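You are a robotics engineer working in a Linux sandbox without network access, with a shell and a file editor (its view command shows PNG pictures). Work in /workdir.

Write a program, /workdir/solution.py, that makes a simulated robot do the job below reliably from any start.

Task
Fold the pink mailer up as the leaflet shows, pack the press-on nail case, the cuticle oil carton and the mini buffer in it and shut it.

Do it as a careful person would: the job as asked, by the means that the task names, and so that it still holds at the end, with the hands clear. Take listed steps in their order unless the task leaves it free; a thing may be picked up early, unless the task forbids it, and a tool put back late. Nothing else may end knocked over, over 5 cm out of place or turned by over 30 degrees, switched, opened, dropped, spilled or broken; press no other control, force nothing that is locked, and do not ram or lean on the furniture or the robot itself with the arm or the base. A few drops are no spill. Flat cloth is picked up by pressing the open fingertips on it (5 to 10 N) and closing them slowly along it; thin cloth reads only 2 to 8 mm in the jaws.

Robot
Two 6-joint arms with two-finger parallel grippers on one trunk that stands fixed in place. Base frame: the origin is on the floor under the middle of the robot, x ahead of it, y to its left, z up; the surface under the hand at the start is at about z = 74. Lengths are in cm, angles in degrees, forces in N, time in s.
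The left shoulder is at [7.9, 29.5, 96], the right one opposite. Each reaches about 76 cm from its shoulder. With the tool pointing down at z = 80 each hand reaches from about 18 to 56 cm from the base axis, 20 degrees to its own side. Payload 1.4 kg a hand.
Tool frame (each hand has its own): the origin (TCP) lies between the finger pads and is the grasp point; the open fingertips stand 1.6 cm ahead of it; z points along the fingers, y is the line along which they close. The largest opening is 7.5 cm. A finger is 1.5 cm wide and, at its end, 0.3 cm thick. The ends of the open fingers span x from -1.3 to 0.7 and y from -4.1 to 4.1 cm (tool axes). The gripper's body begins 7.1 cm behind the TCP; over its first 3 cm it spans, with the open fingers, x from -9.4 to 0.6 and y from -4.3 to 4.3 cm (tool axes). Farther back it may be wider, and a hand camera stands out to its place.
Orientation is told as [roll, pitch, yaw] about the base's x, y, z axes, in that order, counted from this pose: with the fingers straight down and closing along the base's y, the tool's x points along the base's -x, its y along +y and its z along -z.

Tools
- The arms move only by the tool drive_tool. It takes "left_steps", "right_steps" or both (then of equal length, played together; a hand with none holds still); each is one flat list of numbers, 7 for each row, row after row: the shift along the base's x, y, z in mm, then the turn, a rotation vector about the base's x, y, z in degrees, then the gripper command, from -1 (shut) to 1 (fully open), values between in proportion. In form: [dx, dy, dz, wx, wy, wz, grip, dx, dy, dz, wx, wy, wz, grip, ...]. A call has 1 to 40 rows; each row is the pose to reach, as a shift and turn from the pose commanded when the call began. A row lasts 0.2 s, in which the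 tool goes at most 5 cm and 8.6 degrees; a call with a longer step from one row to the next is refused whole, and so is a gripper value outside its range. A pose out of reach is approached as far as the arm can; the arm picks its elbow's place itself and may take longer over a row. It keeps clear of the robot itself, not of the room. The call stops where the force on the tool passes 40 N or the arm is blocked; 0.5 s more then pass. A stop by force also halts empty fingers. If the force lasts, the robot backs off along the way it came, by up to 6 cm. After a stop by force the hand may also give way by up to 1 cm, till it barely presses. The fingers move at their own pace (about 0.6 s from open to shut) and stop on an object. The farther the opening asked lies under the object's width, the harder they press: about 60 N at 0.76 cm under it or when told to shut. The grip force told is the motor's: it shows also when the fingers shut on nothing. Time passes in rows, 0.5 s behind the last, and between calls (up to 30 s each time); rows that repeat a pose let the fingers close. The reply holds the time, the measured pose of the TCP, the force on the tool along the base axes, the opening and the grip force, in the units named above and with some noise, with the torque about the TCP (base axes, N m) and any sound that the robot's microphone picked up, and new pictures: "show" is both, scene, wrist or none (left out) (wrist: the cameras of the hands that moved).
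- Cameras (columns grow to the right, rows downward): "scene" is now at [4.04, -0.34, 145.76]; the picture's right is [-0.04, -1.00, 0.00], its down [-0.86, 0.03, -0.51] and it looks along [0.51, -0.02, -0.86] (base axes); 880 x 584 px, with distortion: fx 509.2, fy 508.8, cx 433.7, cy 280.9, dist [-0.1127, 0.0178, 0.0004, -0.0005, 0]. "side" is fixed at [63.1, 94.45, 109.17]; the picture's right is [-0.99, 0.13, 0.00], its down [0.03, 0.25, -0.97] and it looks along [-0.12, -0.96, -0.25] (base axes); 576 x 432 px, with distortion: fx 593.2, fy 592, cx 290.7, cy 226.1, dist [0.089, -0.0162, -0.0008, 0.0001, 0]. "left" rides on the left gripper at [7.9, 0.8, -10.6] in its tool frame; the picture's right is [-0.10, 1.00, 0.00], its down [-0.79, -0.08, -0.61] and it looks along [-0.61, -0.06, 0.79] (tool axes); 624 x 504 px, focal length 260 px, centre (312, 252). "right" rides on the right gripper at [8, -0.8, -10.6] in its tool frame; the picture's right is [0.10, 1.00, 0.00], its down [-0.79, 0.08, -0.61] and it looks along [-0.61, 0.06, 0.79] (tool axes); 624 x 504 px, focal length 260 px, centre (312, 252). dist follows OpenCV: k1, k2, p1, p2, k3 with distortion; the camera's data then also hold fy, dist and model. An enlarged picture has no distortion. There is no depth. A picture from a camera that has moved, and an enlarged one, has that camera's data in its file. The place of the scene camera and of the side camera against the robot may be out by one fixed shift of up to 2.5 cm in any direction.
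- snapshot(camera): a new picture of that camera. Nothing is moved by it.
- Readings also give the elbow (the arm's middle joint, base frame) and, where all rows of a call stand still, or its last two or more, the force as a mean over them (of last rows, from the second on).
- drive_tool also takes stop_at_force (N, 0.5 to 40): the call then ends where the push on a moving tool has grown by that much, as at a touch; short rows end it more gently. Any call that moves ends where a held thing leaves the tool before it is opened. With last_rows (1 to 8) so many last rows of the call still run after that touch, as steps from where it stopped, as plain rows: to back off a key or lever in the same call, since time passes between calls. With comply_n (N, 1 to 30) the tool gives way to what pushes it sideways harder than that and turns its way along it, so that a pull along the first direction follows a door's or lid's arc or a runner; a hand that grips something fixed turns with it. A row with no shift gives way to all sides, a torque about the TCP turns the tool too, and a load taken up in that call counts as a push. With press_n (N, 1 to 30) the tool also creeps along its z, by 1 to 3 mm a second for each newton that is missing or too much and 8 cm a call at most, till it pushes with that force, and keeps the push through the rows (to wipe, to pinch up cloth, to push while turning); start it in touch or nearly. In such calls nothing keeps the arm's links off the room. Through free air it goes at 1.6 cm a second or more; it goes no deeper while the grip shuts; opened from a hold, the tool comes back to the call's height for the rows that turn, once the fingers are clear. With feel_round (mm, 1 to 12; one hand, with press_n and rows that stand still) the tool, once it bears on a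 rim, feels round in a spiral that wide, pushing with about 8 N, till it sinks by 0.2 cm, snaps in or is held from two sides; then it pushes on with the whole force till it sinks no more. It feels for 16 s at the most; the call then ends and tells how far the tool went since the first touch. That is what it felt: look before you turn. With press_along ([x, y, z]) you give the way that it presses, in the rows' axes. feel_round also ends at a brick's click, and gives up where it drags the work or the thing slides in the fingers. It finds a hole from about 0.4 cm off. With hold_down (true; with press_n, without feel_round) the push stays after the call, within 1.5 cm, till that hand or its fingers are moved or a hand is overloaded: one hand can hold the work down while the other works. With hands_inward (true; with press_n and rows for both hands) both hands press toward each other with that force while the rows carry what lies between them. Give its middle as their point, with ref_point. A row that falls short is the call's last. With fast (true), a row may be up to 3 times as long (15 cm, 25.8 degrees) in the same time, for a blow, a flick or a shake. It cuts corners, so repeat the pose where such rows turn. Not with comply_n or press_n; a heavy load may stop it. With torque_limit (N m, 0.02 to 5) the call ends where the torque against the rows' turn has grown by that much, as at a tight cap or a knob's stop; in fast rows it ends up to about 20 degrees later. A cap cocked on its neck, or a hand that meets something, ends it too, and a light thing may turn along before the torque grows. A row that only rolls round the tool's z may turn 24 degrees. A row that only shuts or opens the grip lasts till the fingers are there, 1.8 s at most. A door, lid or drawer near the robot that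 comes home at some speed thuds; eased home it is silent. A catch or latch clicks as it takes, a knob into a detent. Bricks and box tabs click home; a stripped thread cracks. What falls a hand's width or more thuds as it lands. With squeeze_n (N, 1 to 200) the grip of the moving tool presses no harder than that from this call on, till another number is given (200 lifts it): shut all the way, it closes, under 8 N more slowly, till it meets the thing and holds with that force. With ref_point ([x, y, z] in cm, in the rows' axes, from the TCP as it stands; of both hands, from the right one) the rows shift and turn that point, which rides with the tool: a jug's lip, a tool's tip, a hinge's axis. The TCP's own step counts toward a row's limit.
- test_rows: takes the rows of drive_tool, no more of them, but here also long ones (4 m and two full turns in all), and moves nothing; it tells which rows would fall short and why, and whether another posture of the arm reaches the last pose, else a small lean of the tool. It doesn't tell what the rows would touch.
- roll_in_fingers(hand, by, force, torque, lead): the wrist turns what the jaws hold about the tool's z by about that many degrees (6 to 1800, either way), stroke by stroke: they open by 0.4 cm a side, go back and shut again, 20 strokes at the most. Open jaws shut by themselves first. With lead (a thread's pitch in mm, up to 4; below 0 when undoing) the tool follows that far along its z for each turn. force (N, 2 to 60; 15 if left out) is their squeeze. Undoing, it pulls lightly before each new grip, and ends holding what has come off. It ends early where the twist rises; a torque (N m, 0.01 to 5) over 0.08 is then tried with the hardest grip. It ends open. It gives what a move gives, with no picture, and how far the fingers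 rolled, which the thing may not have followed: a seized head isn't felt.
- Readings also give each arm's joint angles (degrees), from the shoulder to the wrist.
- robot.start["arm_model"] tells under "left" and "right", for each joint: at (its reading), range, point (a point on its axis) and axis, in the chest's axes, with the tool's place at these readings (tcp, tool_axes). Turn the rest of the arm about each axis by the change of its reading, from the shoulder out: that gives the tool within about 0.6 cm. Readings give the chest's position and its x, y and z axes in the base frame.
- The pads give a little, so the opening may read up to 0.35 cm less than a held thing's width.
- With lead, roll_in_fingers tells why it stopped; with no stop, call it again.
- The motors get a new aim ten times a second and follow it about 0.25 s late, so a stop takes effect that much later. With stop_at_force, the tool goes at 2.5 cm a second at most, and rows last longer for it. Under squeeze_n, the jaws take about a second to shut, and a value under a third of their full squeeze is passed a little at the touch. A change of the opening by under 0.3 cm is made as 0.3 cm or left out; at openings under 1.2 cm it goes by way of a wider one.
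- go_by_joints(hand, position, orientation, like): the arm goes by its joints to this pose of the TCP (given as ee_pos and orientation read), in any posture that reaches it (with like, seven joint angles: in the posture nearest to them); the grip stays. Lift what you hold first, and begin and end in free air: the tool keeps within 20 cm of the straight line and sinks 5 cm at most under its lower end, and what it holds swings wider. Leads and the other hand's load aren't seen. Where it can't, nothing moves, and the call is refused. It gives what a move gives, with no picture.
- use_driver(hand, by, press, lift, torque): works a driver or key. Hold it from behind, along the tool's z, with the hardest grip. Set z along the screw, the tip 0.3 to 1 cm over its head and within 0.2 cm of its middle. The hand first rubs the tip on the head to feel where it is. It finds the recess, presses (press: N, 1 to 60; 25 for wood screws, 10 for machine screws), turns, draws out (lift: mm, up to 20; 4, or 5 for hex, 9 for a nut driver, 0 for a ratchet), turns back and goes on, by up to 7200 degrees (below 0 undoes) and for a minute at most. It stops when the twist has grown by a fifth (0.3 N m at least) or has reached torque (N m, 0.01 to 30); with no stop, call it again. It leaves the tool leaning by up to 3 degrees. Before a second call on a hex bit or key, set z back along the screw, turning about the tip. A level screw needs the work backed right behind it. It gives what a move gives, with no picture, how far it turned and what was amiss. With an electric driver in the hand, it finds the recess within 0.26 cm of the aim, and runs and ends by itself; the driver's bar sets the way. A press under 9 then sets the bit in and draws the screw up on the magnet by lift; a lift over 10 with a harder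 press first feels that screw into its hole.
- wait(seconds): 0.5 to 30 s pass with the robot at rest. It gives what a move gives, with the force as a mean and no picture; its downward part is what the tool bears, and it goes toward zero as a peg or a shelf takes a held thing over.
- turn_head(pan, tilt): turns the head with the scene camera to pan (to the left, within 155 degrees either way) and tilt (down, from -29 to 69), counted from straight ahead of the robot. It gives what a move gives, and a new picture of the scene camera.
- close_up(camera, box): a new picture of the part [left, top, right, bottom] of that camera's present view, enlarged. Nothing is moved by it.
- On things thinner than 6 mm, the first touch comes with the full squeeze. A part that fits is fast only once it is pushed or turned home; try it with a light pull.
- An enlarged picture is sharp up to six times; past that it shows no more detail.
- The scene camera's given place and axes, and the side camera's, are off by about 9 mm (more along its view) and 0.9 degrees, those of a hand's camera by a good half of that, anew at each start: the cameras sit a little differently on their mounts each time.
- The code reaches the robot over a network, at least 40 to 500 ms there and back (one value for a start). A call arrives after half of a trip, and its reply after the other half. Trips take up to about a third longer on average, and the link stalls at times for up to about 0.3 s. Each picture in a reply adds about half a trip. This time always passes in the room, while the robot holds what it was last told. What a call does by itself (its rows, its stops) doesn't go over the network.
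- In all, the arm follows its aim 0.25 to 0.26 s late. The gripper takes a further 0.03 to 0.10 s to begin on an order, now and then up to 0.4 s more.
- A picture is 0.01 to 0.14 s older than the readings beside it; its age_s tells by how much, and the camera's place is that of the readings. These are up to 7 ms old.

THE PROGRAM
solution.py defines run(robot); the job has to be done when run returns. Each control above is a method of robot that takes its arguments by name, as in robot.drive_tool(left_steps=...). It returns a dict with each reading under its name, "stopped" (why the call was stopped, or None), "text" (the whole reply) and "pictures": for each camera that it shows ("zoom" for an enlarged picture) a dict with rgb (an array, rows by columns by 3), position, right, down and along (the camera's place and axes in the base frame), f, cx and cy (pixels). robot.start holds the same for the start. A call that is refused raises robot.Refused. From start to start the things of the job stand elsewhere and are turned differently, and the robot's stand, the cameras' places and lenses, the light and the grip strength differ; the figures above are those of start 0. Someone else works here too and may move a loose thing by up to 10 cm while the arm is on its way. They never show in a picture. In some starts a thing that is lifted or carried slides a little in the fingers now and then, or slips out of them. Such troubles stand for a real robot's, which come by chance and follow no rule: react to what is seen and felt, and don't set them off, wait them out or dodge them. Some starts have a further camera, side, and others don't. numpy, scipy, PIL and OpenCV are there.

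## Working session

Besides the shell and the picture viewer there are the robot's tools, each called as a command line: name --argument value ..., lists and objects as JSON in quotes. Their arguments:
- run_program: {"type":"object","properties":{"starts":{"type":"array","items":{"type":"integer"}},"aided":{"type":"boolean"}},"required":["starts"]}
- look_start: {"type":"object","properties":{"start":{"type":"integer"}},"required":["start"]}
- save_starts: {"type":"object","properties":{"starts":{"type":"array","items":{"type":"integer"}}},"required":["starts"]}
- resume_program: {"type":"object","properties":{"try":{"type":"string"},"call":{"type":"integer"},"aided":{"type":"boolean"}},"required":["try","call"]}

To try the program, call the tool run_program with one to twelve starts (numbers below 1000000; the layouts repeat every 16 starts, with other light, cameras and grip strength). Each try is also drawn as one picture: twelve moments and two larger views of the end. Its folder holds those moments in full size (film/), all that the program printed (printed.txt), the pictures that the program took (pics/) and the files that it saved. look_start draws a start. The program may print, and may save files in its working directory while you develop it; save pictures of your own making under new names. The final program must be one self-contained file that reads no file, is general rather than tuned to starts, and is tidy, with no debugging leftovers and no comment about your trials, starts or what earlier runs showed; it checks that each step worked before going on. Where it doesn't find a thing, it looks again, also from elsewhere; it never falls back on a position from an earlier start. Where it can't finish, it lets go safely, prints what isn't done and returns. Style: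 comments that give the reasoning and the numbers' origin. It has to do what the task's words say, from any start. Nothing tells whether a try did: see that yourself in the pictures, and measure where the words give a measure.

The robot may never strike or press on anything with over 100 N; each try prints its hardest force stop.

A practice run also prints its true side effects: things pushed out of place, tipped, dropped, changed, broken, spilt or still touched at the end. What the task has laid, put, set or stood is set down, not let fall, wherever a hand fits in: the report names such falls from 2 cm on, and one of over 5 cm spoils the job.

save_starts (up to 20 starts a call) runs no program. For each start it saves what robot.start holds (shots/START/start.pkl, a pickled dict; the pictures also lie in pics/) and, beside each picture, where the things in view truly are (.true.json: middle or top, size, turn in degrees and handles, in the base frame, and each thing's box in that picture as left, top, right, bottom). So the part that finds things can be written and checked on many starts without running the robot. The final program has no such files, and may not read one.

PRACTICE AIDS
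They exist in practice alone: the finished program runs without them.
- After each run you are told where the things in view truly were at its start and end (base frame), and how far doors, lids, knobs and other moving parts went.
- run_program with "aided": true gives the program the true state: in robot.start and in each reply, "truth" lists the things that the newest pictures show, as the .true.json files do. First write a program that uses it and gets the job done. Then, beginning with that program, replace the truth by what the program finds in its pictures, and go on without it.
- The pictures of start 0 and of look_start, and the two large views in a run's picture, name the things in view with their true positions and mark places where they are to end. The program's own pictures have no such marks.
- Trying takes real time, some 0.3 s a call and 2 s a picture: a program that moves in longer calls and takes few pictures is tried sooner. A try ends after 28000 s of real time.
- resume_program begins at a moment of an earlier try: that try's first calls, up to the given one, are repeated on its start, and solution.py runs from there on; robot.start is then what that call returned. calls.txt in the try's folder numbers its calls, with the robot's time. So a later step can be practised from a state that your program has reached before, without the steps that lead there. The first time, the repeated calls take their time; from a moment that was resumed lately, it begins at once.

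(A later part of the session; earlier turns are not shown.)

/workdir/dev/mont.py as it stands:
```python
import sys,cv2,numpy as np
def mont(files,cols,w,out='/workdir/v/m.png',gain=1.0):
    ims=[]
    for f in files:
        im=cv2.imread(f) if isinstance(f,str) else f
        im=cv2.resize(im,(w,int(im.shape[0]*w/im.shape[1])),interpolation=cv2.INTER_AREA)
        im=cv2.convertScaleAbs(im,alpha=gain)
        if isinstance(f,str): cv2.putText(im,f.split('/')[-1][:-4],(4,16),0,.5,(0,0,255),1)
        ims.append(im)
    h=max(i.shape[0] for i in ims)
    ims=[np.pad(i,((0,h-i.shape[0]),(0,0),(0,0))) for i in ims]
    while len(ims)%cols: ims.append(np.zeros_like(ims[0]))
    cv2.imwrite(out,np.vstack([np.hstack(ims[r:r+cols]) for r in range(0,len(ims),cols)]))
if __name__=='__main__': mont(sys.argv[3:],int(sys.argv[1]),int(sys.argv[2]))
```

```bash
cd /workdir/src && cat j_fold.py d_model.py
```

```text
# ---------------------------------------------------------------- folding

class Folder(Bench):
    """Bending the creases. Each method ends by measuring what it has bent."""

    def bent(self, state, *names):
        """Expect the creases to spring back from the angles that they have in a state."""
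        rests = {name: np.sign(state.angle[name]) * springs_back_to(abs(state.angle[name])) for name in names}
        self.mailer = self.mailer.but(**{name: max(rest, self.mailer.angle[name], key=abs) for name, rest in rests.items()})

    def flip(self, name, holds, force):
        plan = self.prepare([flip_up(name, force)], holds)
        rig, hand, out = self.rig, plan.hand, self.mailer.crease(name)[1]
        self.look(hand)
        rig.move(hand, plan.steps(self.mailer)[1:2])
        self.look(hand)
        steps = plan.steps(self.mailer)
        rig.settle(hand, steps[1], tries=1)
        rig.go(OTHER[hand], push=-20 * UP + brace(steps))
        with suppress(OutOfReach):
            rig.move(hand, steps[2:], stride=0.35)
        rig.move(hand, [Step(steps[-1].p + 4 * out), Step(steps[0].p + out + 2 * UP)])
        rig.go(OTHER[hand], push=-20 * UP)
        self.bent(steps[-2].mailer, name)
        self.measure(hand, **{name: 10})

    def beside_edge(self, plan):
        """Stand a finger on the table, or at the height of a raised edge, just outside that edge."""
        steps = plan.steps(self.mailer)
        self.rig.move(plan.hand, [steps[0], Step(steps[1].p + 1.5 * UP)])
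        self.rig.move(plan.hand, steps[1:2], stride=0.35)
        if steps[1].push.any():
            self.feel(plan.hand, TABLE, 0.6)
            self.rig.move(plan.hand, [Step(steps[1].p + 0.1 * UP)])
        return steps

    def slip_under(self, hand, steps):
        """A leaning finger that is pushed along the table digs in, so it goes a little above it."""
        over = Step(steps[2].p + 0.9 * UP, steps[2].R)
        self.rig.move(hand, [Step(steps[1].p + 1.3 * UP), Step(steps[2].p + 1.3 * UP), over], stride=0.7)
        self.rig.settle(hand, over)
        self.rig.move(hand, [steps[2]._replace(p=self.hands[hand].aim[0] - 0.9 * UP, R=None)], stride=0.5)

    def get_under(self, ways, holds):
        """One hand rocks the mailer back, the other puts a finger under a flat panel, and the first holds the base."""
        rig, plan = self.rig, self.plan(ways, holds)
        hand, other, start = plan.hand, plan.hold.hand, plan.steps(self.mailer)[2]
        rock = alone(self.space, self.mailer, plan.hold.way.after, other, body(hand, start.p, start.R, WIDE)[:2], plan.hold.steps(self.mailer)[0].R)
        self.let_go()
        self.park(hand)
        self.approach(rock)
        self.look(other, back=5, lid=8)
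        self.approach(plan)
        self.look(hand)
        steps, rocking = self.beside_edge(plan), rock.steps(self.mailer)
        rig.move(other, rocking[:1])
        rig.move(other, rocking[1:], stride=0.5)
        rig.settle(other, rocking[-1])
        self.slip_under(hand, steps)
        rig.move(other, rocking[1::-1], stride=0.7)
        self.hold(plan.hold, look=False)
        return plan, steps

    def sweep(self, name, ways, holds, most=4.5):
        """Gives the angle to which the panel was bent."""
        if AFTER_ROCKING in holds:
            plan, steps = self.get_under(ways, holds)
        else:
            plan = self.prepare(ways, holds)
            self.look(plan.hand, **{name: 5})
            steps = self.beside_edge(plan)
        rig, hand, holding = self.rig, plan.hand, plan.hold.steps(self.mailer)[-1].push
        rig.go(OTHER[hand], push=holding + brace(steps))
        rig.move(hand, steps[2:3], stride=0.35, rest=2)
        reached = rig.follow(hand, steps[2:], most=most, finger=self.mailer.crease(name)[1])
        self.bent(reached, name)
        # Back the way it came, until the panel has stopped following.
        back = [Step(step.p, step.R) for step in steps[-2:1:-1] if self.mailer.angle[name] - 20 < step.mailer.angle[name] <= reached.angle[name]]
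        rig.move(hand, back)
        rig.go(hand, self.hands[hand].aim[0] + 3 * self.mailer.across(name)[0] + 2 * UP)
        rig.go(OTHER[hand], push=-17 * UP)
        # Near its end the front wall presses its ears backward against the side flaps.
        ears = dict.fromkeys(sorted(carried_by(name) - {name}), 11)
        self.mailer = self.mailer.but(**{ear: min(self.mailer.angle[ear], np.interp(reached.angle[name], (140, 160), (0, -36))) for ear in ears})
        self.measure(hand, **{name: 26}, **ears)
        return reached.angle[name]

    def back_wall(self):
        plan = self.prepare(Z_FOLDS, [BY_BACK])
        rig, hand = self.rig, plan.hand
        self.look(hand, wingR=6)
        steps = self.grip(plan, 'wingR')
        rig.go(OTHER[hand], push=-21 * UP + brace(steps))
        reached = rig.follow(hand, steps, pace=1.6, most=6)
        self.bent(reached, 'back', 'lid')
        (Q, t), (held, at) = self.mailer.frame('wingR'), steps[-1].mailer.frame('wingR')
        p, R = t + Q @ held.T @ (steps[-1].p - at), Q @ held.T @ steps[-1].R
        back = [step._replace(push=ZERO) for step in steps[::-1] if self.mailer.angle['back'] < step.mailer.angle['back'] < reached.angle['back']]
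        rig.move(hand, back + [Step(p, R)], stride=1.5)
        rig.go(hand, jaws=3.5)
        rig.go(hand, p - 6 * R[:, 2])
        rig.go(OTHER[hand], push=-17 * UP)

    def swing(self, name, holds):
        plan = self.prepare([swing_in(name)], holds)
        rig, hand, wall = self.rig, plan.hand, PANELS[name][0]
        self.look(hand, **{name: 6, wall: 6})
        steps = plan.steps(self.mailer)
        rig.move(hand, steps[:2], stride=1.5)
        reached = rig.follow(hand, steps[1:], pace=1.8, most=2.5)
        self.bent(reached, name)
        back = [Step(step.p, step.R) for step in steps[-2:0:-1] if self.mailer.angle[name] - 35 < step.mailer.angle[name] <= reached.angle[name]]
        rig.move(hand, back, stride=1.5)
        p, R = self.hands[hand].aim
        rig.go(hand, p - 6 * R[:, 2], stride=1.5)
        expected, loose = self.mailer.angle[name], {wall: 6} if self.mailer.angle[wall] < 75 and wall == 'back' else {}
        # The last of the push has leant a loose back wall over to about 50 degrees.
        self.mailer = self.mailer.but(**dict.fromkeys(loose, 51))
        self.measure(hand, **{name: 24}, **loose)
        # An ear that has stuck on the base will spring back yet.
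        self.mailer = self.mailer.but(**{name: min(self.mailer.angle[name], expected + 20)})

    def tilt_for(self, plan, side):
        """The holding hand tilts the mailer by 8 degrees, so that the other can put its finger under the side flap."""
        (p, R), Q, pivot = self.hands[plan.hold.hand].aim, rot(-SIGN[side] * self.mailer.v, 8), self.mailer.at(-SIGN[side] * 9.82, 0)
        self.rig.go(plan.hold.hand, pivot + Q @ (p - pivot), Q @ R, push=-5 * UP, stride=1)
        self.slip_under(plan.hand, plan.steps(self.mailer))
        self.rig.go(plan.hold.hand, p, R, push=-10 * UP, stride=0.7)

    def check_ears(self, side, holds):
        """An ear that is left outside could not be put right once the tabs are in. Gives the plan for the side wall."""
        plan = self.prepare([roll_over(side)], holds)
        self.measure(plan.hand, **{'fear' + side: 20, 'bear' + side: 20})
        return plan

    def side_wall(self, side, holds):
        plan, ears = self.check_ears(side, holds), ('fear' + side, 'bear' + side)
        # Once the other side has locked the walls, an ear that stands out over the flap can't give way to it.
        for ear in ears if self.mailer.stands('L') and self.mailer.angle['outer' + side] < 20 else ():
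            if self.mailer.angle[ear] < 81:
                self.swing(ear, holds)
                plan = self.check_ears(side, holds)
        if min(self.mailer.angle[ear] for ear in ears) < 60:
            raise Failed('an ear is not turned in')
        rig, hand, (outer, top, inner) = self.rig, self.hands[plan.hand], wall_creases(side)
        inward, by_ear = -SIGN[side] * self.mailer.u, plan.hold.way is AT_EAR
        start, steps = self.mailer, plan.steps(self.mailer)
        rig.move(hand.name, steps[:2], stride=1.2)
        if start.angle[outer] < 10:
            self.tilt_for(plan, side)
        half = next(k for k, step in enumerate(steps) if k > 1 and step.mailer.angle[outer] > 87)
        if half > 2:
            if by_ear and start.angle[ears[1]] < 95:
                # The flap would jam under an ear that stands out over it, unless that ear's end is lifted.
                self.lean_back(77)
            reached = rig.follow(hand.name, steps[2:half + 1], 2, finger=inward)
            self.mailer = self.mailer.but(**{name: reached.angle[name] for name in (outer, top, inner)})
            if by_ear:
                self.lean_back(90)
            # The wrist has turned far, and its error with it.
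            self.measure(hand.name, **{outer: 24, inner: 24})
            if self.mailer.angle[outer] < 60:
                raise Failed('the outer wall did not rise')
            steps = plan.steps(start.moved(self.mailer.centre, self.mailer.yaw))
        rig.follow(hand.name, steps[half:-1], 2, 3, inward)
        rig.move(hand.name, steps[-1:], stride=0.5)
        p, R = hand.pose
        rig.go(hand.name, p - (hand.opening - 3 * CARD) / 2 * inward, R, 0, -4 * UP, rest=3)
        if hand.opening > 2 * CARD:
            self.mailer = self.mailer.but(**dict.fromkeys(wall_creases(side), 90))
        self.seat_tabs(hand)

    def seat_tabs(self, hand):
        """The full squeeze takes the tabs past their slots. They find them as it eases and the fingers slide down."""
        p, R = hand.pose
        with suppress(Failed):
            for squeeze in (10, 6, 3.5, 2):
                self.rig.go(hand.name, p, R, push=-(15 - squeeze / 2) * UP, squeeze_n=squeeze, stride=1, rest=2)
        p, R = hand.pose
        self.rig.go(hand.name, p, R, 2.8, squeeze_n=200, rest=2)
        self.rig.go(hand.name, p - 8 * R[:, 2])

    def squeeze_wall(self, side):
        plan = self.prepare([take_wall('outer' + side, [(SIGN[side] * 11.9, v) for v in (-2, 2)])], [])
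        self.look(plan.hand)
        self.grip(plan, 'outer' + side)
        self.seat_tabs(self.hands[plan.hand])

    def press_tabs(self, side, u, force):
        plan = self.prepare([press_top(side, u, force)], [])
        hand = self.hands[plan.hand]
        self.look(hand.name)
        steps = plan.steps(self.mailer)
        self.rig.move(hand.name, steps[1:2])
        self.rig.settle(hand.name, steps[1], within=0.12, tries=3)
        self.touch_down(hand.name, Step(), steps[2]._replace(p=hand.aim[0] - UP, R=None))
        self.rig.move(hand.name, steps[1::-1])

    def twist(self, ways, **rests):
        """Bend a flap of the lid by pinching it and turning the wrist. rests are the angles that this should leave."""
        plan = self.prepare(ways, ON_BOX)
        rig, hand, name = self.rig, plan.hand, plan.way.pinched
        self.look(hand, **{'lid': 8, name: 8})
        steps = self.grip(plan, name)
        for step in steps[1:-1]:
            rig.move(hand, [step], stride=1.2)
        self.mailer = self.mailer.but(**rests)
        rig.go(hand, jaws=4.5, rest=2)
        rig.move(hand, steps[-1:])
        self.measure(hand, **{'lid': 12, name: 15})

    def hem(self, way, name):
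        """Get the jaws astride a fold of the lid."""
        plan = self.prepare([way], ON_BOX)
        rig, hand = self.rig, plan.hand
        self.look(hand, **{'lid': 6, name: 6})
        steps = plan.steps(self.mailer)
        rig.move(hand, steps[:2])
        rig.settle(hand, steps[1])
        rig.follow(hand, steps[1:5], pace=1.5, most=3)
        return plan, steps

    def refold_wing(self, name):
        plan, steps = self.hem(refold(name), name)
        self.rig.go(plan.hand, jaws=steps[5].jaws, rest=3)
        self.mailer = steps[-1].mailer
        self.rig.move(plan.hand, steps[-2:-1], stride=0.8, rest=2)
        self.rig.move(plan.hand, steps[-1:])

    def over_fold(self, hand, state):
        """See that the jaws are astride the fold between lid and tuck flap. Gives how far they reach over it."""
        self.mailer = state.moved(self.mailer.centre, self.mailer.yaw)
        self.measure(hand.name, lid=8, tuck=20)
        (p, R), (fold, along, face) = hand.pose, self.mailer.crease('tuck')
        depth = (fold - p - TIP * R[:, 2]) @ along
        if depth < 2 or (p - fold) @ face < -0.3:
            raise Failed('the jaws did not get over the fold')
        return depth

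    def take_lid(self):
        """Bring the lid half down by its fold with the tuck flap. Gives the hand, and the steps that shut it from that grip."""
        plan, steps = self.hem(tuck_in(), 'tuck')
        hand, rest = self.hands[plan.hand], self.mailer.angle['lid']

        def steps_from(state):
            way = tuck_in(self.over_fold(hand, state))
            return list(way.steps(self.mailer.but(lid=rest), way.turn[plan.i], way.spot[plan.i]))
        steps = steps_from(steps[4].mailer)
        self.mailer = self.rig.follow(hand.name, [steps[4]._replace(push=steps[5].push), *steps[5:10]], 2.2, 4, self.mailer.v)
        if self.mailer.angle['lid'] < 32:
            raise Jammed('a wing has caught on its side wall')
        # The hand on the lid holds the mailer now, and a wing needs the room where the other one is.
        self.let_go()
        self.park(OTHER[hand.name])
        return hand, steps_from(self.mailer)[9:]

    def shut(self, force):
        rig, (hand, steps) = self.rig, self.take_lid()
        if rig.follow(hand.name, steps[:4], 1.3, 4, self.mailer.v).angle['lid'] < 65:
            raise Failed('the lid did not go down')
        for step in steps[4:]:
            rig.move(hand.name, [step], stride=0.8)
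            if hand.pose[0][2] > step.p[2] + 1.8:
                raise Failed('the tuck flap did not go in')
        self.press_home(hand, force)

    def press_again(self, force):
        plan = self.prepare([press_lid()], [])
        self.look(plan.hand, lid=8)
        self.rig.move(plan.hand, plan.steps(self.mailer)[1:], stride=0.6)
        self.press_home(self.hands[plan.hand], force)

    def press_home(self, hand, force):
        # The lid counts as ajar until it is seen to have stayed down.
        self.mailer = self.mailer.but(lid=66, tuck=98)
        self.rig.go(hand.name, push=-force * UP, stride=0.6, rest=3)
        p, R = hand.pose
        self.rig.move(hand.name, [Step(p, R), Step(p + 11 * UP)], stride=0.7)


# ---------------------------------------------------------------- the mailer

CARD = 0.3


def blank():
    """Panel -> (parent, a point of its crease, the way out from it, outline), measured on the flat blank.

    u runs to the right and v to the back, from the middle of the base.
    """
    def box(u0, u1, v0, v1):
        return [(u0, v0), (u1, v0), (u1, v1), (u0, v1)]
    tuck = [(-8.17, 23.6), (8.17, 23.6), (8.17, 27.3), (7.5, 28.65), (6.1, 29.3), (-6.1, 29.3), (-7.5, 28.65), (-8.17, 27.3)]
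    ear = [(9.5, 6.1), (14.95, 6.1), (14.95, 10.3), (12.35, 11.75), (9.5, 11.75)]
    wing = [(8.73 + 5.27 * k, 12.4 + 5.0 * k ** 1.8) for k in np.linspace(0, 1, 6)] + [(14, 21.1), (8.73, 23)]
    inner = [(16.82, -5.6), (22.85, -5.3), (22.85, 5.3), (16.82, 5.6)]
    panels = {'base': ('table', (0, 5.9), (0, -1), box(-9.82, 9.82, -5.9, 5.9)),
              'front': ('base', (0, -5.9), (0, -1), box(-9.48, 9.48, -12.2, -5.9)),
              'back': ('base', (0, 5.9), (0, 1), box(-9.48, 9.48, 5.9, 12.2)),
              'lid': ('back', (0, 12.2), (0, 1), box(-8.73, 8.73, 12.2, 23.6)),
              'tuck': ('lid', (0, 23.6), (0, 1), tuck)}
    for side, s in (('R', 1), ('L', -1)):
        for name, parent, crease, outline in (('fear', 'front', 9.5, [(u, -v) for u, v in ear]), ('bear', 'back', 9.5, ear),
                                              ('wing', 'lid', 8.73, wing), ('outer', 'base', 9.82, box(9.82, 16.12, -5.9, 5.9)),
                                              ('top', 'outer' + side, 16.12, box(16.12, 16.82, -5.6, 5.6)),
                                              ('inner', 'top' + side, 16.82, inner)):
            panels[name + side] = parent, (s * crease, 0), (s, 0), [(s * u, v) for u, v in outline]
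    return panels


def half_planes(outline):
    """Inward normals and offsets of a convex outline's sides."""
    P = vec(outline)
    N = unit((np.roll(P, -1, 0) - P)[:, ::-1] * (-1, 1))
    N *= np.sign(dot(P.mean(0) - P, N))[:, None]
    return N.T, dot(P, N)


PANELS = blank()
SIDES = {name: half_planes(panel[3]) for name, panel in PANELS.items()}
SIGN = {'R': 1, 'L': -1}


def wall_creases(side):
    return [name + side for name in ('outer', 'top', 'inner')]


def springs_back_to(bend):
    """The angle at which a crease rests after it was bent this far (a line through measured pairs)."""
    return 0.62 * max(bend - 14, 0)


def bend_for(rest):
    return rest / 0.62 + 14


def crease_torque(length, bend, rest=0):
    """N cm that hold a crease of this length at an angle (from the hands' lag): elastic near its rest, then nearly even."""
    return length * (1.1 + 0.006 * bend) * min(1, (bend - rest) / (bend_for(abs(rest)) - abs(rest)))


class Mailer:
    """The middle and turn of the base, and the angle of every crease; the base's is how far it is rocked back."""

    name = 'pink mailer'

    def __init__(self, centre, yaw, **angles):
        self.centre, self.yaw = vec(centre[0], centre[1], TABLE), yaw
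        self.pose = np.r_[self.centre[:2], yaw]
        self.angle = {name: float(angles.get(name, 0)) for name in PANELS}
        self.R = rot(UP, yaw)
        self.u, self.v = self.R[:, 0], self.R[:, 1]
        self.frames = {'table': (self.R, self.at(0, 0, CARD / 2))}

    def but(self, **angles):
        return Mailer(self.centre, self.yaw, **{**self.angle, **angles})

    def toward(self, angles, share):
        return self.but(**{name: self.angle[name] + share * (angle - self.angle[name]) for name, angle in angles.items()})

    def stands(self, side):
        """Whether a side wall is rolled in. One that is not held by its tabs springs much farther open."""
        outer, top, inner = (self.angle[name] for name in wall_creases(side))
        return outer > 75 and top + inner > 140

    def settled(self):
        """A crease that seems to be open by less than can be measured lies flat, and a side wall squares all that it holds."""
        square = [name for side in SIGN if self.stands(side) for name in (*wall_creases(side), 'fear' + side, 'bear' + side, 'front', 'back')]
        return self.but(**{**{name: 0 for name, angle in self.angle.items() if abs(angle) < 7}, **dict.fromkeys(square, 90)})

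    def moved(self, centre, yaw):
        return Mailer(centre, yaw, **self.angle)

    def at(self, u, v, z=0.0):
        return self.centre + self.R @ vec(u, v, z)

    def local(self, p):
        return (p - self.centre) @ self.R

    def frame(self, name):
        """Turn and shift that take a panel from the flat blank to where it is."""
        if name not in self.frames:
            parent, crease, out, _ = PANELS[name]
            R, t = self.frame(parent)
            Q = R @ rot((out[1], -out[0], 0), self.angle[name])
            self.frames[name] = Q, t + (R - Q) @ vec(*crease, 0)
        return self.frames[name]

    def on(self, name, uv, over=0.0):
        """Where points of the blank are, so far over the middle of the card."""
        R, t = self.frame(name)
        return t + vec(uv) @ R[:, :2].T + over * R[:, 2]

    def across(self, name):
        """The way from a panel's crease to its free edge, and the way that it faces."""
        R = self.frame(name)[0]
        return R @ vec(*PANELS[name][2], 0), R[:, 2]

    def crease(self, name):
        """A point of a panel's crease, the way out from it on the flat, and the way that the panel first rises."""
        parent, point, out, _ = PANELS[name]
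        R = self.frame(parent)[0]
        return self.on(parent, point), R @ vec(*out, 0), R[:, 2]

    def outline(self, name):
        return self.on(name, PANELS[name][3])

    def shapes(self):
        return [self.outline(name) for name in PANELS]

    def rims(self):
        return np.concatenate([P + k * (np.roll(P, 1, 0) - P) for P in self.shapes() for k in (0, .25, .5, .75)])

    def beside(self, name, X):
        """How far points lie outside a panel's outline (below 0: inside), and how far over its middle."""
        R, t = self.frame(name)
        L, (N, offset) = (X - t) @ R, SIDES[name]
        return (offset - L[..., :2] @ N).max(-1), L[..., 2]

    def gap(self, name, X):
        outside, over = self.beside(name, X)
        return np.hypot(np.maximum(outside, 0), over) - CARD / 2
```

```bash
cd /workdir/src; ./ov 130; python3 /workdir/dev/mont.py 3 600 $(for s in 32 34 35 38 39 42 44 45 47; do ls /workdir/runs/130_start$s/film/11_*; done)
```

```text
start32: find@0 wings@3 wings@31 wings@97 wings@116 back@154 front@198 ![left hand does not see mailer where it was.] front@260 front@305 front@336 ear@358 ear@396 ear@414 ear@441 side@460 side@515 case@566 case@586 carton@616 buffer@647 buffer@664 tray@691 tuck@703 lid@736 ![jaws did not get over fold.] tuck@770 lid@789
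start33: find@0 wings@3 wings@51 wings@83 back@133 back@178 front@232 front@305 ![left hand fell short: arm would meet robot's body.] front@344 ear@385 ear@424 ear@442 ear@483 side@524 side@590 ![outer wall did not rise.] side@622 ![outer wall did not rise.] side@656 ![outer wall did not rise.] ear@699 ear@730 ![hands have no room.] ear@747 ![hands have no room.] ear@759 ![hands have no room.] ear@773 ![hands have no room.]
start34: find@0 wings@3 ![right hand stopped: stopped in row 17 (right hand): force on] wings@18 wings@64 back@103 back@148 front@175 front@221 ear@253 ear@291 ear@306 ear@322 ear@351 side@369 side@424 case@470 carton@499 buffer@530 sq@557 tuck@578 sq@609 lid@646
start35: find@0 wings@3 wings@72 ![hands have no room.] wings@119 wings@163 back@189 front@231 front@276 ear@317 ear@354 ear@371 ear@400 side@418 side@475 ![right hand stopped: stopped in row 2 (right hand): force on ] side@541 case@554 carton@583 buffer@626 tuck@654 lid@687
start36: find@0 wings@3 wings@58 back@108 ![left hand fell short: arm would meet other arm.] front@165 front@201 front@232 ![left hand does not see mailer where it was.] front@250 ![left hand does not see mailer where it was.] front@291 ear@330 ear@368 ear@395 ear@450 side@468 ![left hand fell short: arm would meet robot's body.] side@528 ear@582 side@613 side@630 ![outer wall did not rise.] side@665 ![outer wall did not rise.]
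start37: find@0 wings@3 wings@55 wings@74 back@132 front@175 front@209 ear@240 ear@279 ear@297 ear@325 side@343 side@399 ![left hand does not see mailer where it was.] side@436 ![outer wall did not rise.] side@470 ![outer wall did not rise.] side@502 ![outer wall did not rise.]
start38: find@0 wings@3 wings@68 back@118 front@162 front@207 ear@239 ear@278 ear@295 ear@322 side@340 side@391 case@441 case@462 carton@491 buffer@534 tray@562 tuck@574 lid@605
start39: find@0 wings@3 wings@60 back@117 front@162 front@197 ear@227 ear@265 ear@282 ear@323 side@341 side@395 case@454 carton@483 buffer@514 tuck@541 lid@574
start42: find@0 wings@3 wings@52 wings@122 back@180 front@225 ![right hand fell short: arm would meet robot's body.] front@261 front@318 ear@360 ear@397 ear@415 ear@445 side@464 side@522 case@583 case@603 carton@633 buffer@664 tray@692 sq@704 tuck@737 lid@768
start44: find@0 wings@3 wings@87 back@132 back@173 front@211 front@258 front@289 front@309 ear@328 ear@366 ear@384 ear@411 side@429 side@481 case@542 case@562 carton@591 buffer@634 tray@662 tuck@674 lid@707
start45: find@0 wings@3 wings@40 back@114 back@161 back@201 front@240 front@277 front@306 front@337 ear@356 ear@385 ear@402 ear@430 side@449 side@500 case@559 carton@588 buffer@619 tuck@647 lid@680 ![jaws did not get over fold.] tuck@723 lid@744
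start47: find@0 wings@3 wings@66 back@116 front@174 ![hands have no room.] front@188 front@257 front@288 ear@328 ear@366 ear@384 ear@412 side@454 side@520 case@580 case@600 carton@630 buffer@661 ![left hand stopped: stopped in row 1 (left hand): held thing ] buffer@686 tray@713 tuck@725 lid@758 ![left hand fell short: arm would meet other arm.] tuck@803 lid@834
```

View /workdir/v/m.png

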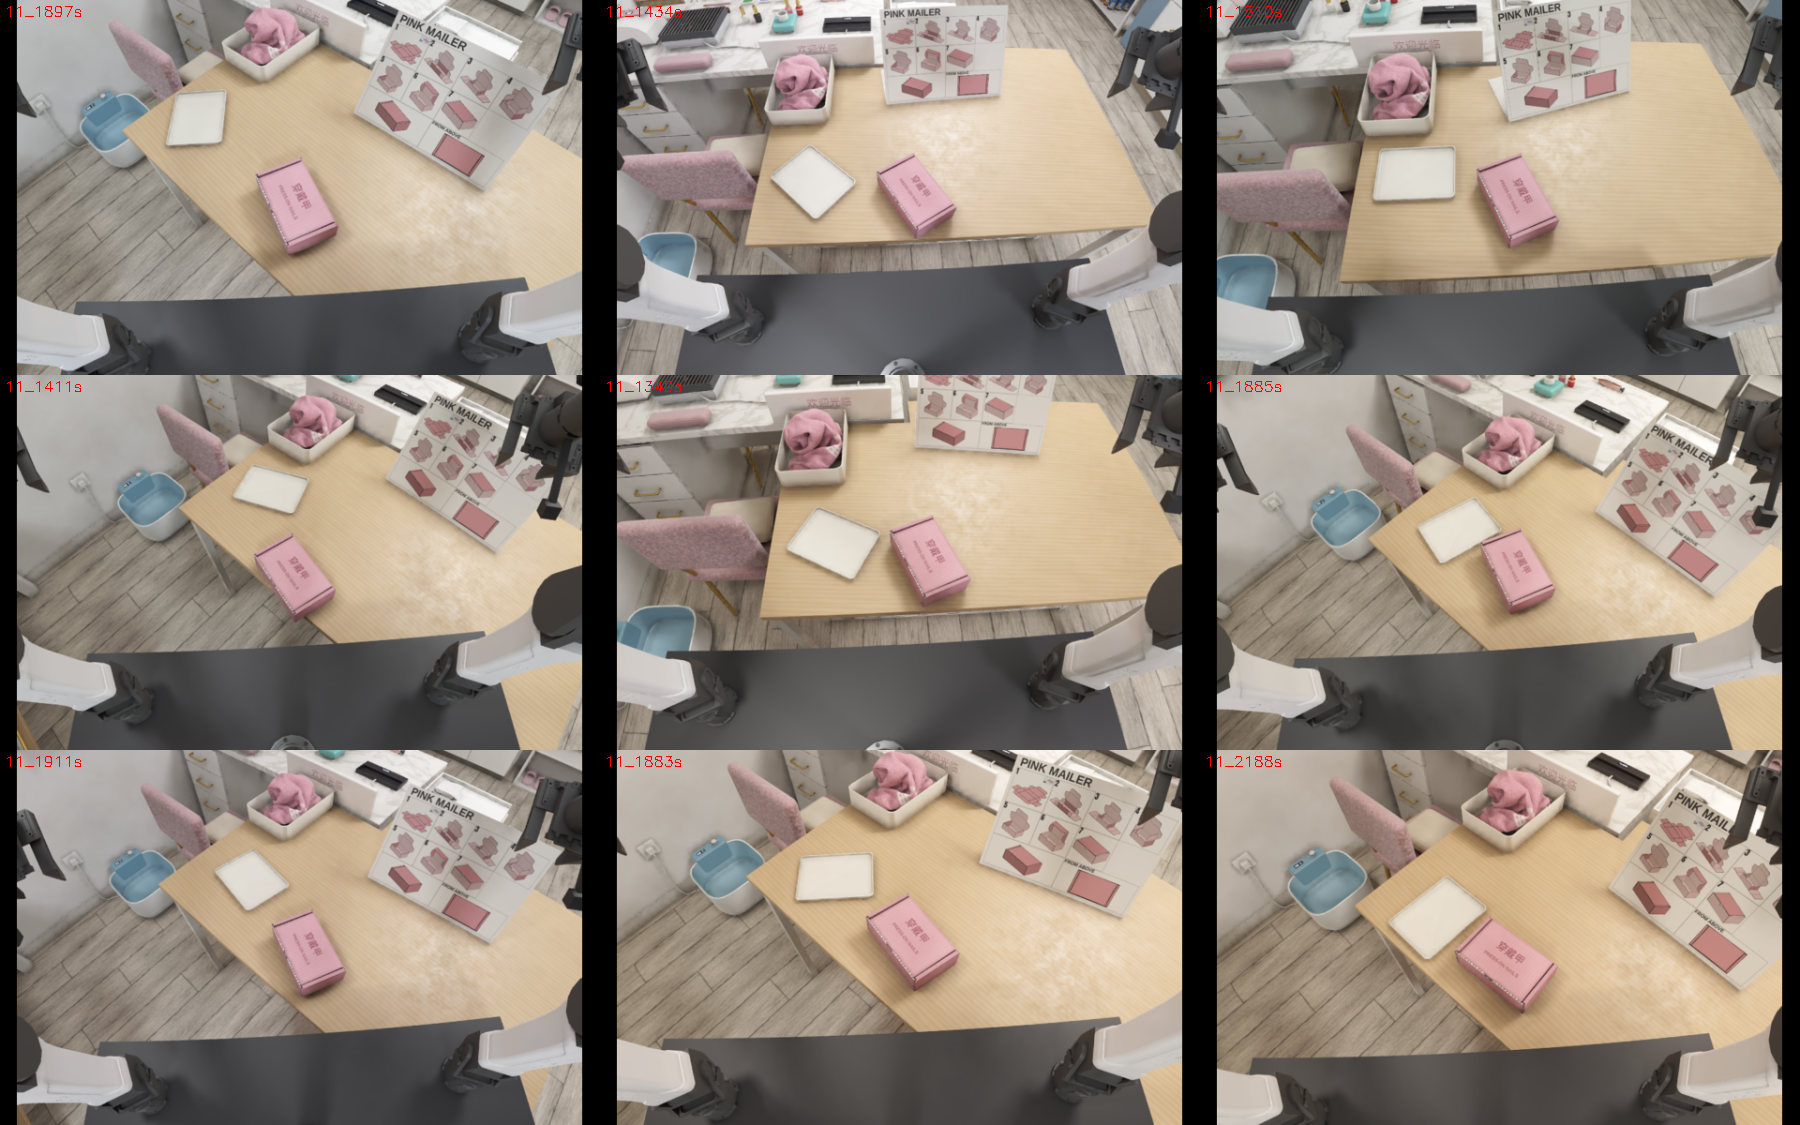

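```bash
cd /workdir/src; ./lg 130_start37 343 470 | cut -c1-330
```

```text
343 measure l 0.3 back~45/45 fearR~101/90 bearL~91/90 {bearL=90}
== 343 roll the side walls in 1545s
343 PLAN roll_over 1.5 l| r
348 look r 0.2 fearR~101/90 bearR~84/84 
352 grip bearR 0.21
356 measure l 0.3 fearR~99/89 fearL~90/90 bearL~93/90 {back=89 x=38.7}
364-377 follow outerL 87/92 topL 57/40 innerL 13/10 [1.3 1.4 4.4] {back=80 bearR=91 fearL=106 bearL=98 outerL=92 topL=40 innerL=10 x=41.2 yaw=-76}
380 measure l 0.9 fearR~97/89 bearR~80/89 fearL~83/95 bearL~95/102 outerL~85/91 topL~36/51 innerL~36/10 {back=91 bearR=89 fearL=95 bearL=102 topL=51 x
380-385 follow outerL 90/89 topL 99/74 innerL 52/84 [2.2 0.7 4.2] {fearL=90 bearL=90 outerL=89 topL=74 innerL=84}
399 stock front~84/84 back~63/61 outerL~51/56 topL~59/42 innerL~58/66 {back=61 bearR=84 outerL=56 topL=42 innerL=66}
== 399 roll the side walls in 1744s
399 PLAN roll_over 1.5 l| r
401 look r 0.3 bearR~83/84 topL~59/42 
405 grip bearR 0.21
409 measure l 0.4 fearL~96/88 bearL~91/89 topL~54/41 innerL~54/66 {back=86 bearR=86 outerL=51 TILT 1}
411-417 follow outerL 87/49 [-18 -6.1 20.6] {back=78 bearR=96 fearL=124 bearL=125 topL=73 innerL=47 x=41.3 y=-15.2 yaw=-71}
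420 measure l 0.0 fearL~96/127 bearL~91/126 outerL~87/50 topL~54/80 innerL~54/39 {back=85 fearR=87 fearL=127 topL=80 innerL=39 yaw=-76 TILT 1}
Trying to roll the side walls in: the left hand does not see the mailer where it was.
436 stock front~85/86 back~64/61 fearL~96/90 outerL~48/48 topL~57/45 innerL~57/66 {back=61 bearR=84 fearL=90 bearL=90 outerL=48 topL=45 innerL=66 x=39
== 436 roll the side walls in 1872s
436 PLAN roll_over 1.5 l| r
438 look r 0.4 bearR~83/84 topL~57/45 
442 grip bearR 0.21
446 measure l 0.2 fearL~95/90 bearL~92/90 {back=88 bearR=86}
448-451 follow outerL 90/34 [-7.6 -1.8 1.4] {front=81 back=78 bearR=93 fearL=116 bearL=112 outerL=34 topL=57 innerL=78 x=41.0 y=-15.9 yaw=-67}
454 measure l 0.6 fearR~77/86 bearR~99/91 bearL~90/109 outerL~27/29 innerL~47/82 {back=88 bearR=91 fearL=102 bearL=109 outerL=29 innerL=82 x=40.2 TILT
Trying to roll the side walls in: the outer wall did not rise.
470 stock front~81/81 back~64/61 outerL~34/34 topL~59/45 innerL~58/66 {back=61 bearR=84 fearL=90 bearL=90 outerL=34 topL=45 innerL=66}
== 470 roll the side walls in 2000s
470 PLAN roll_over 1.3 l| r
```

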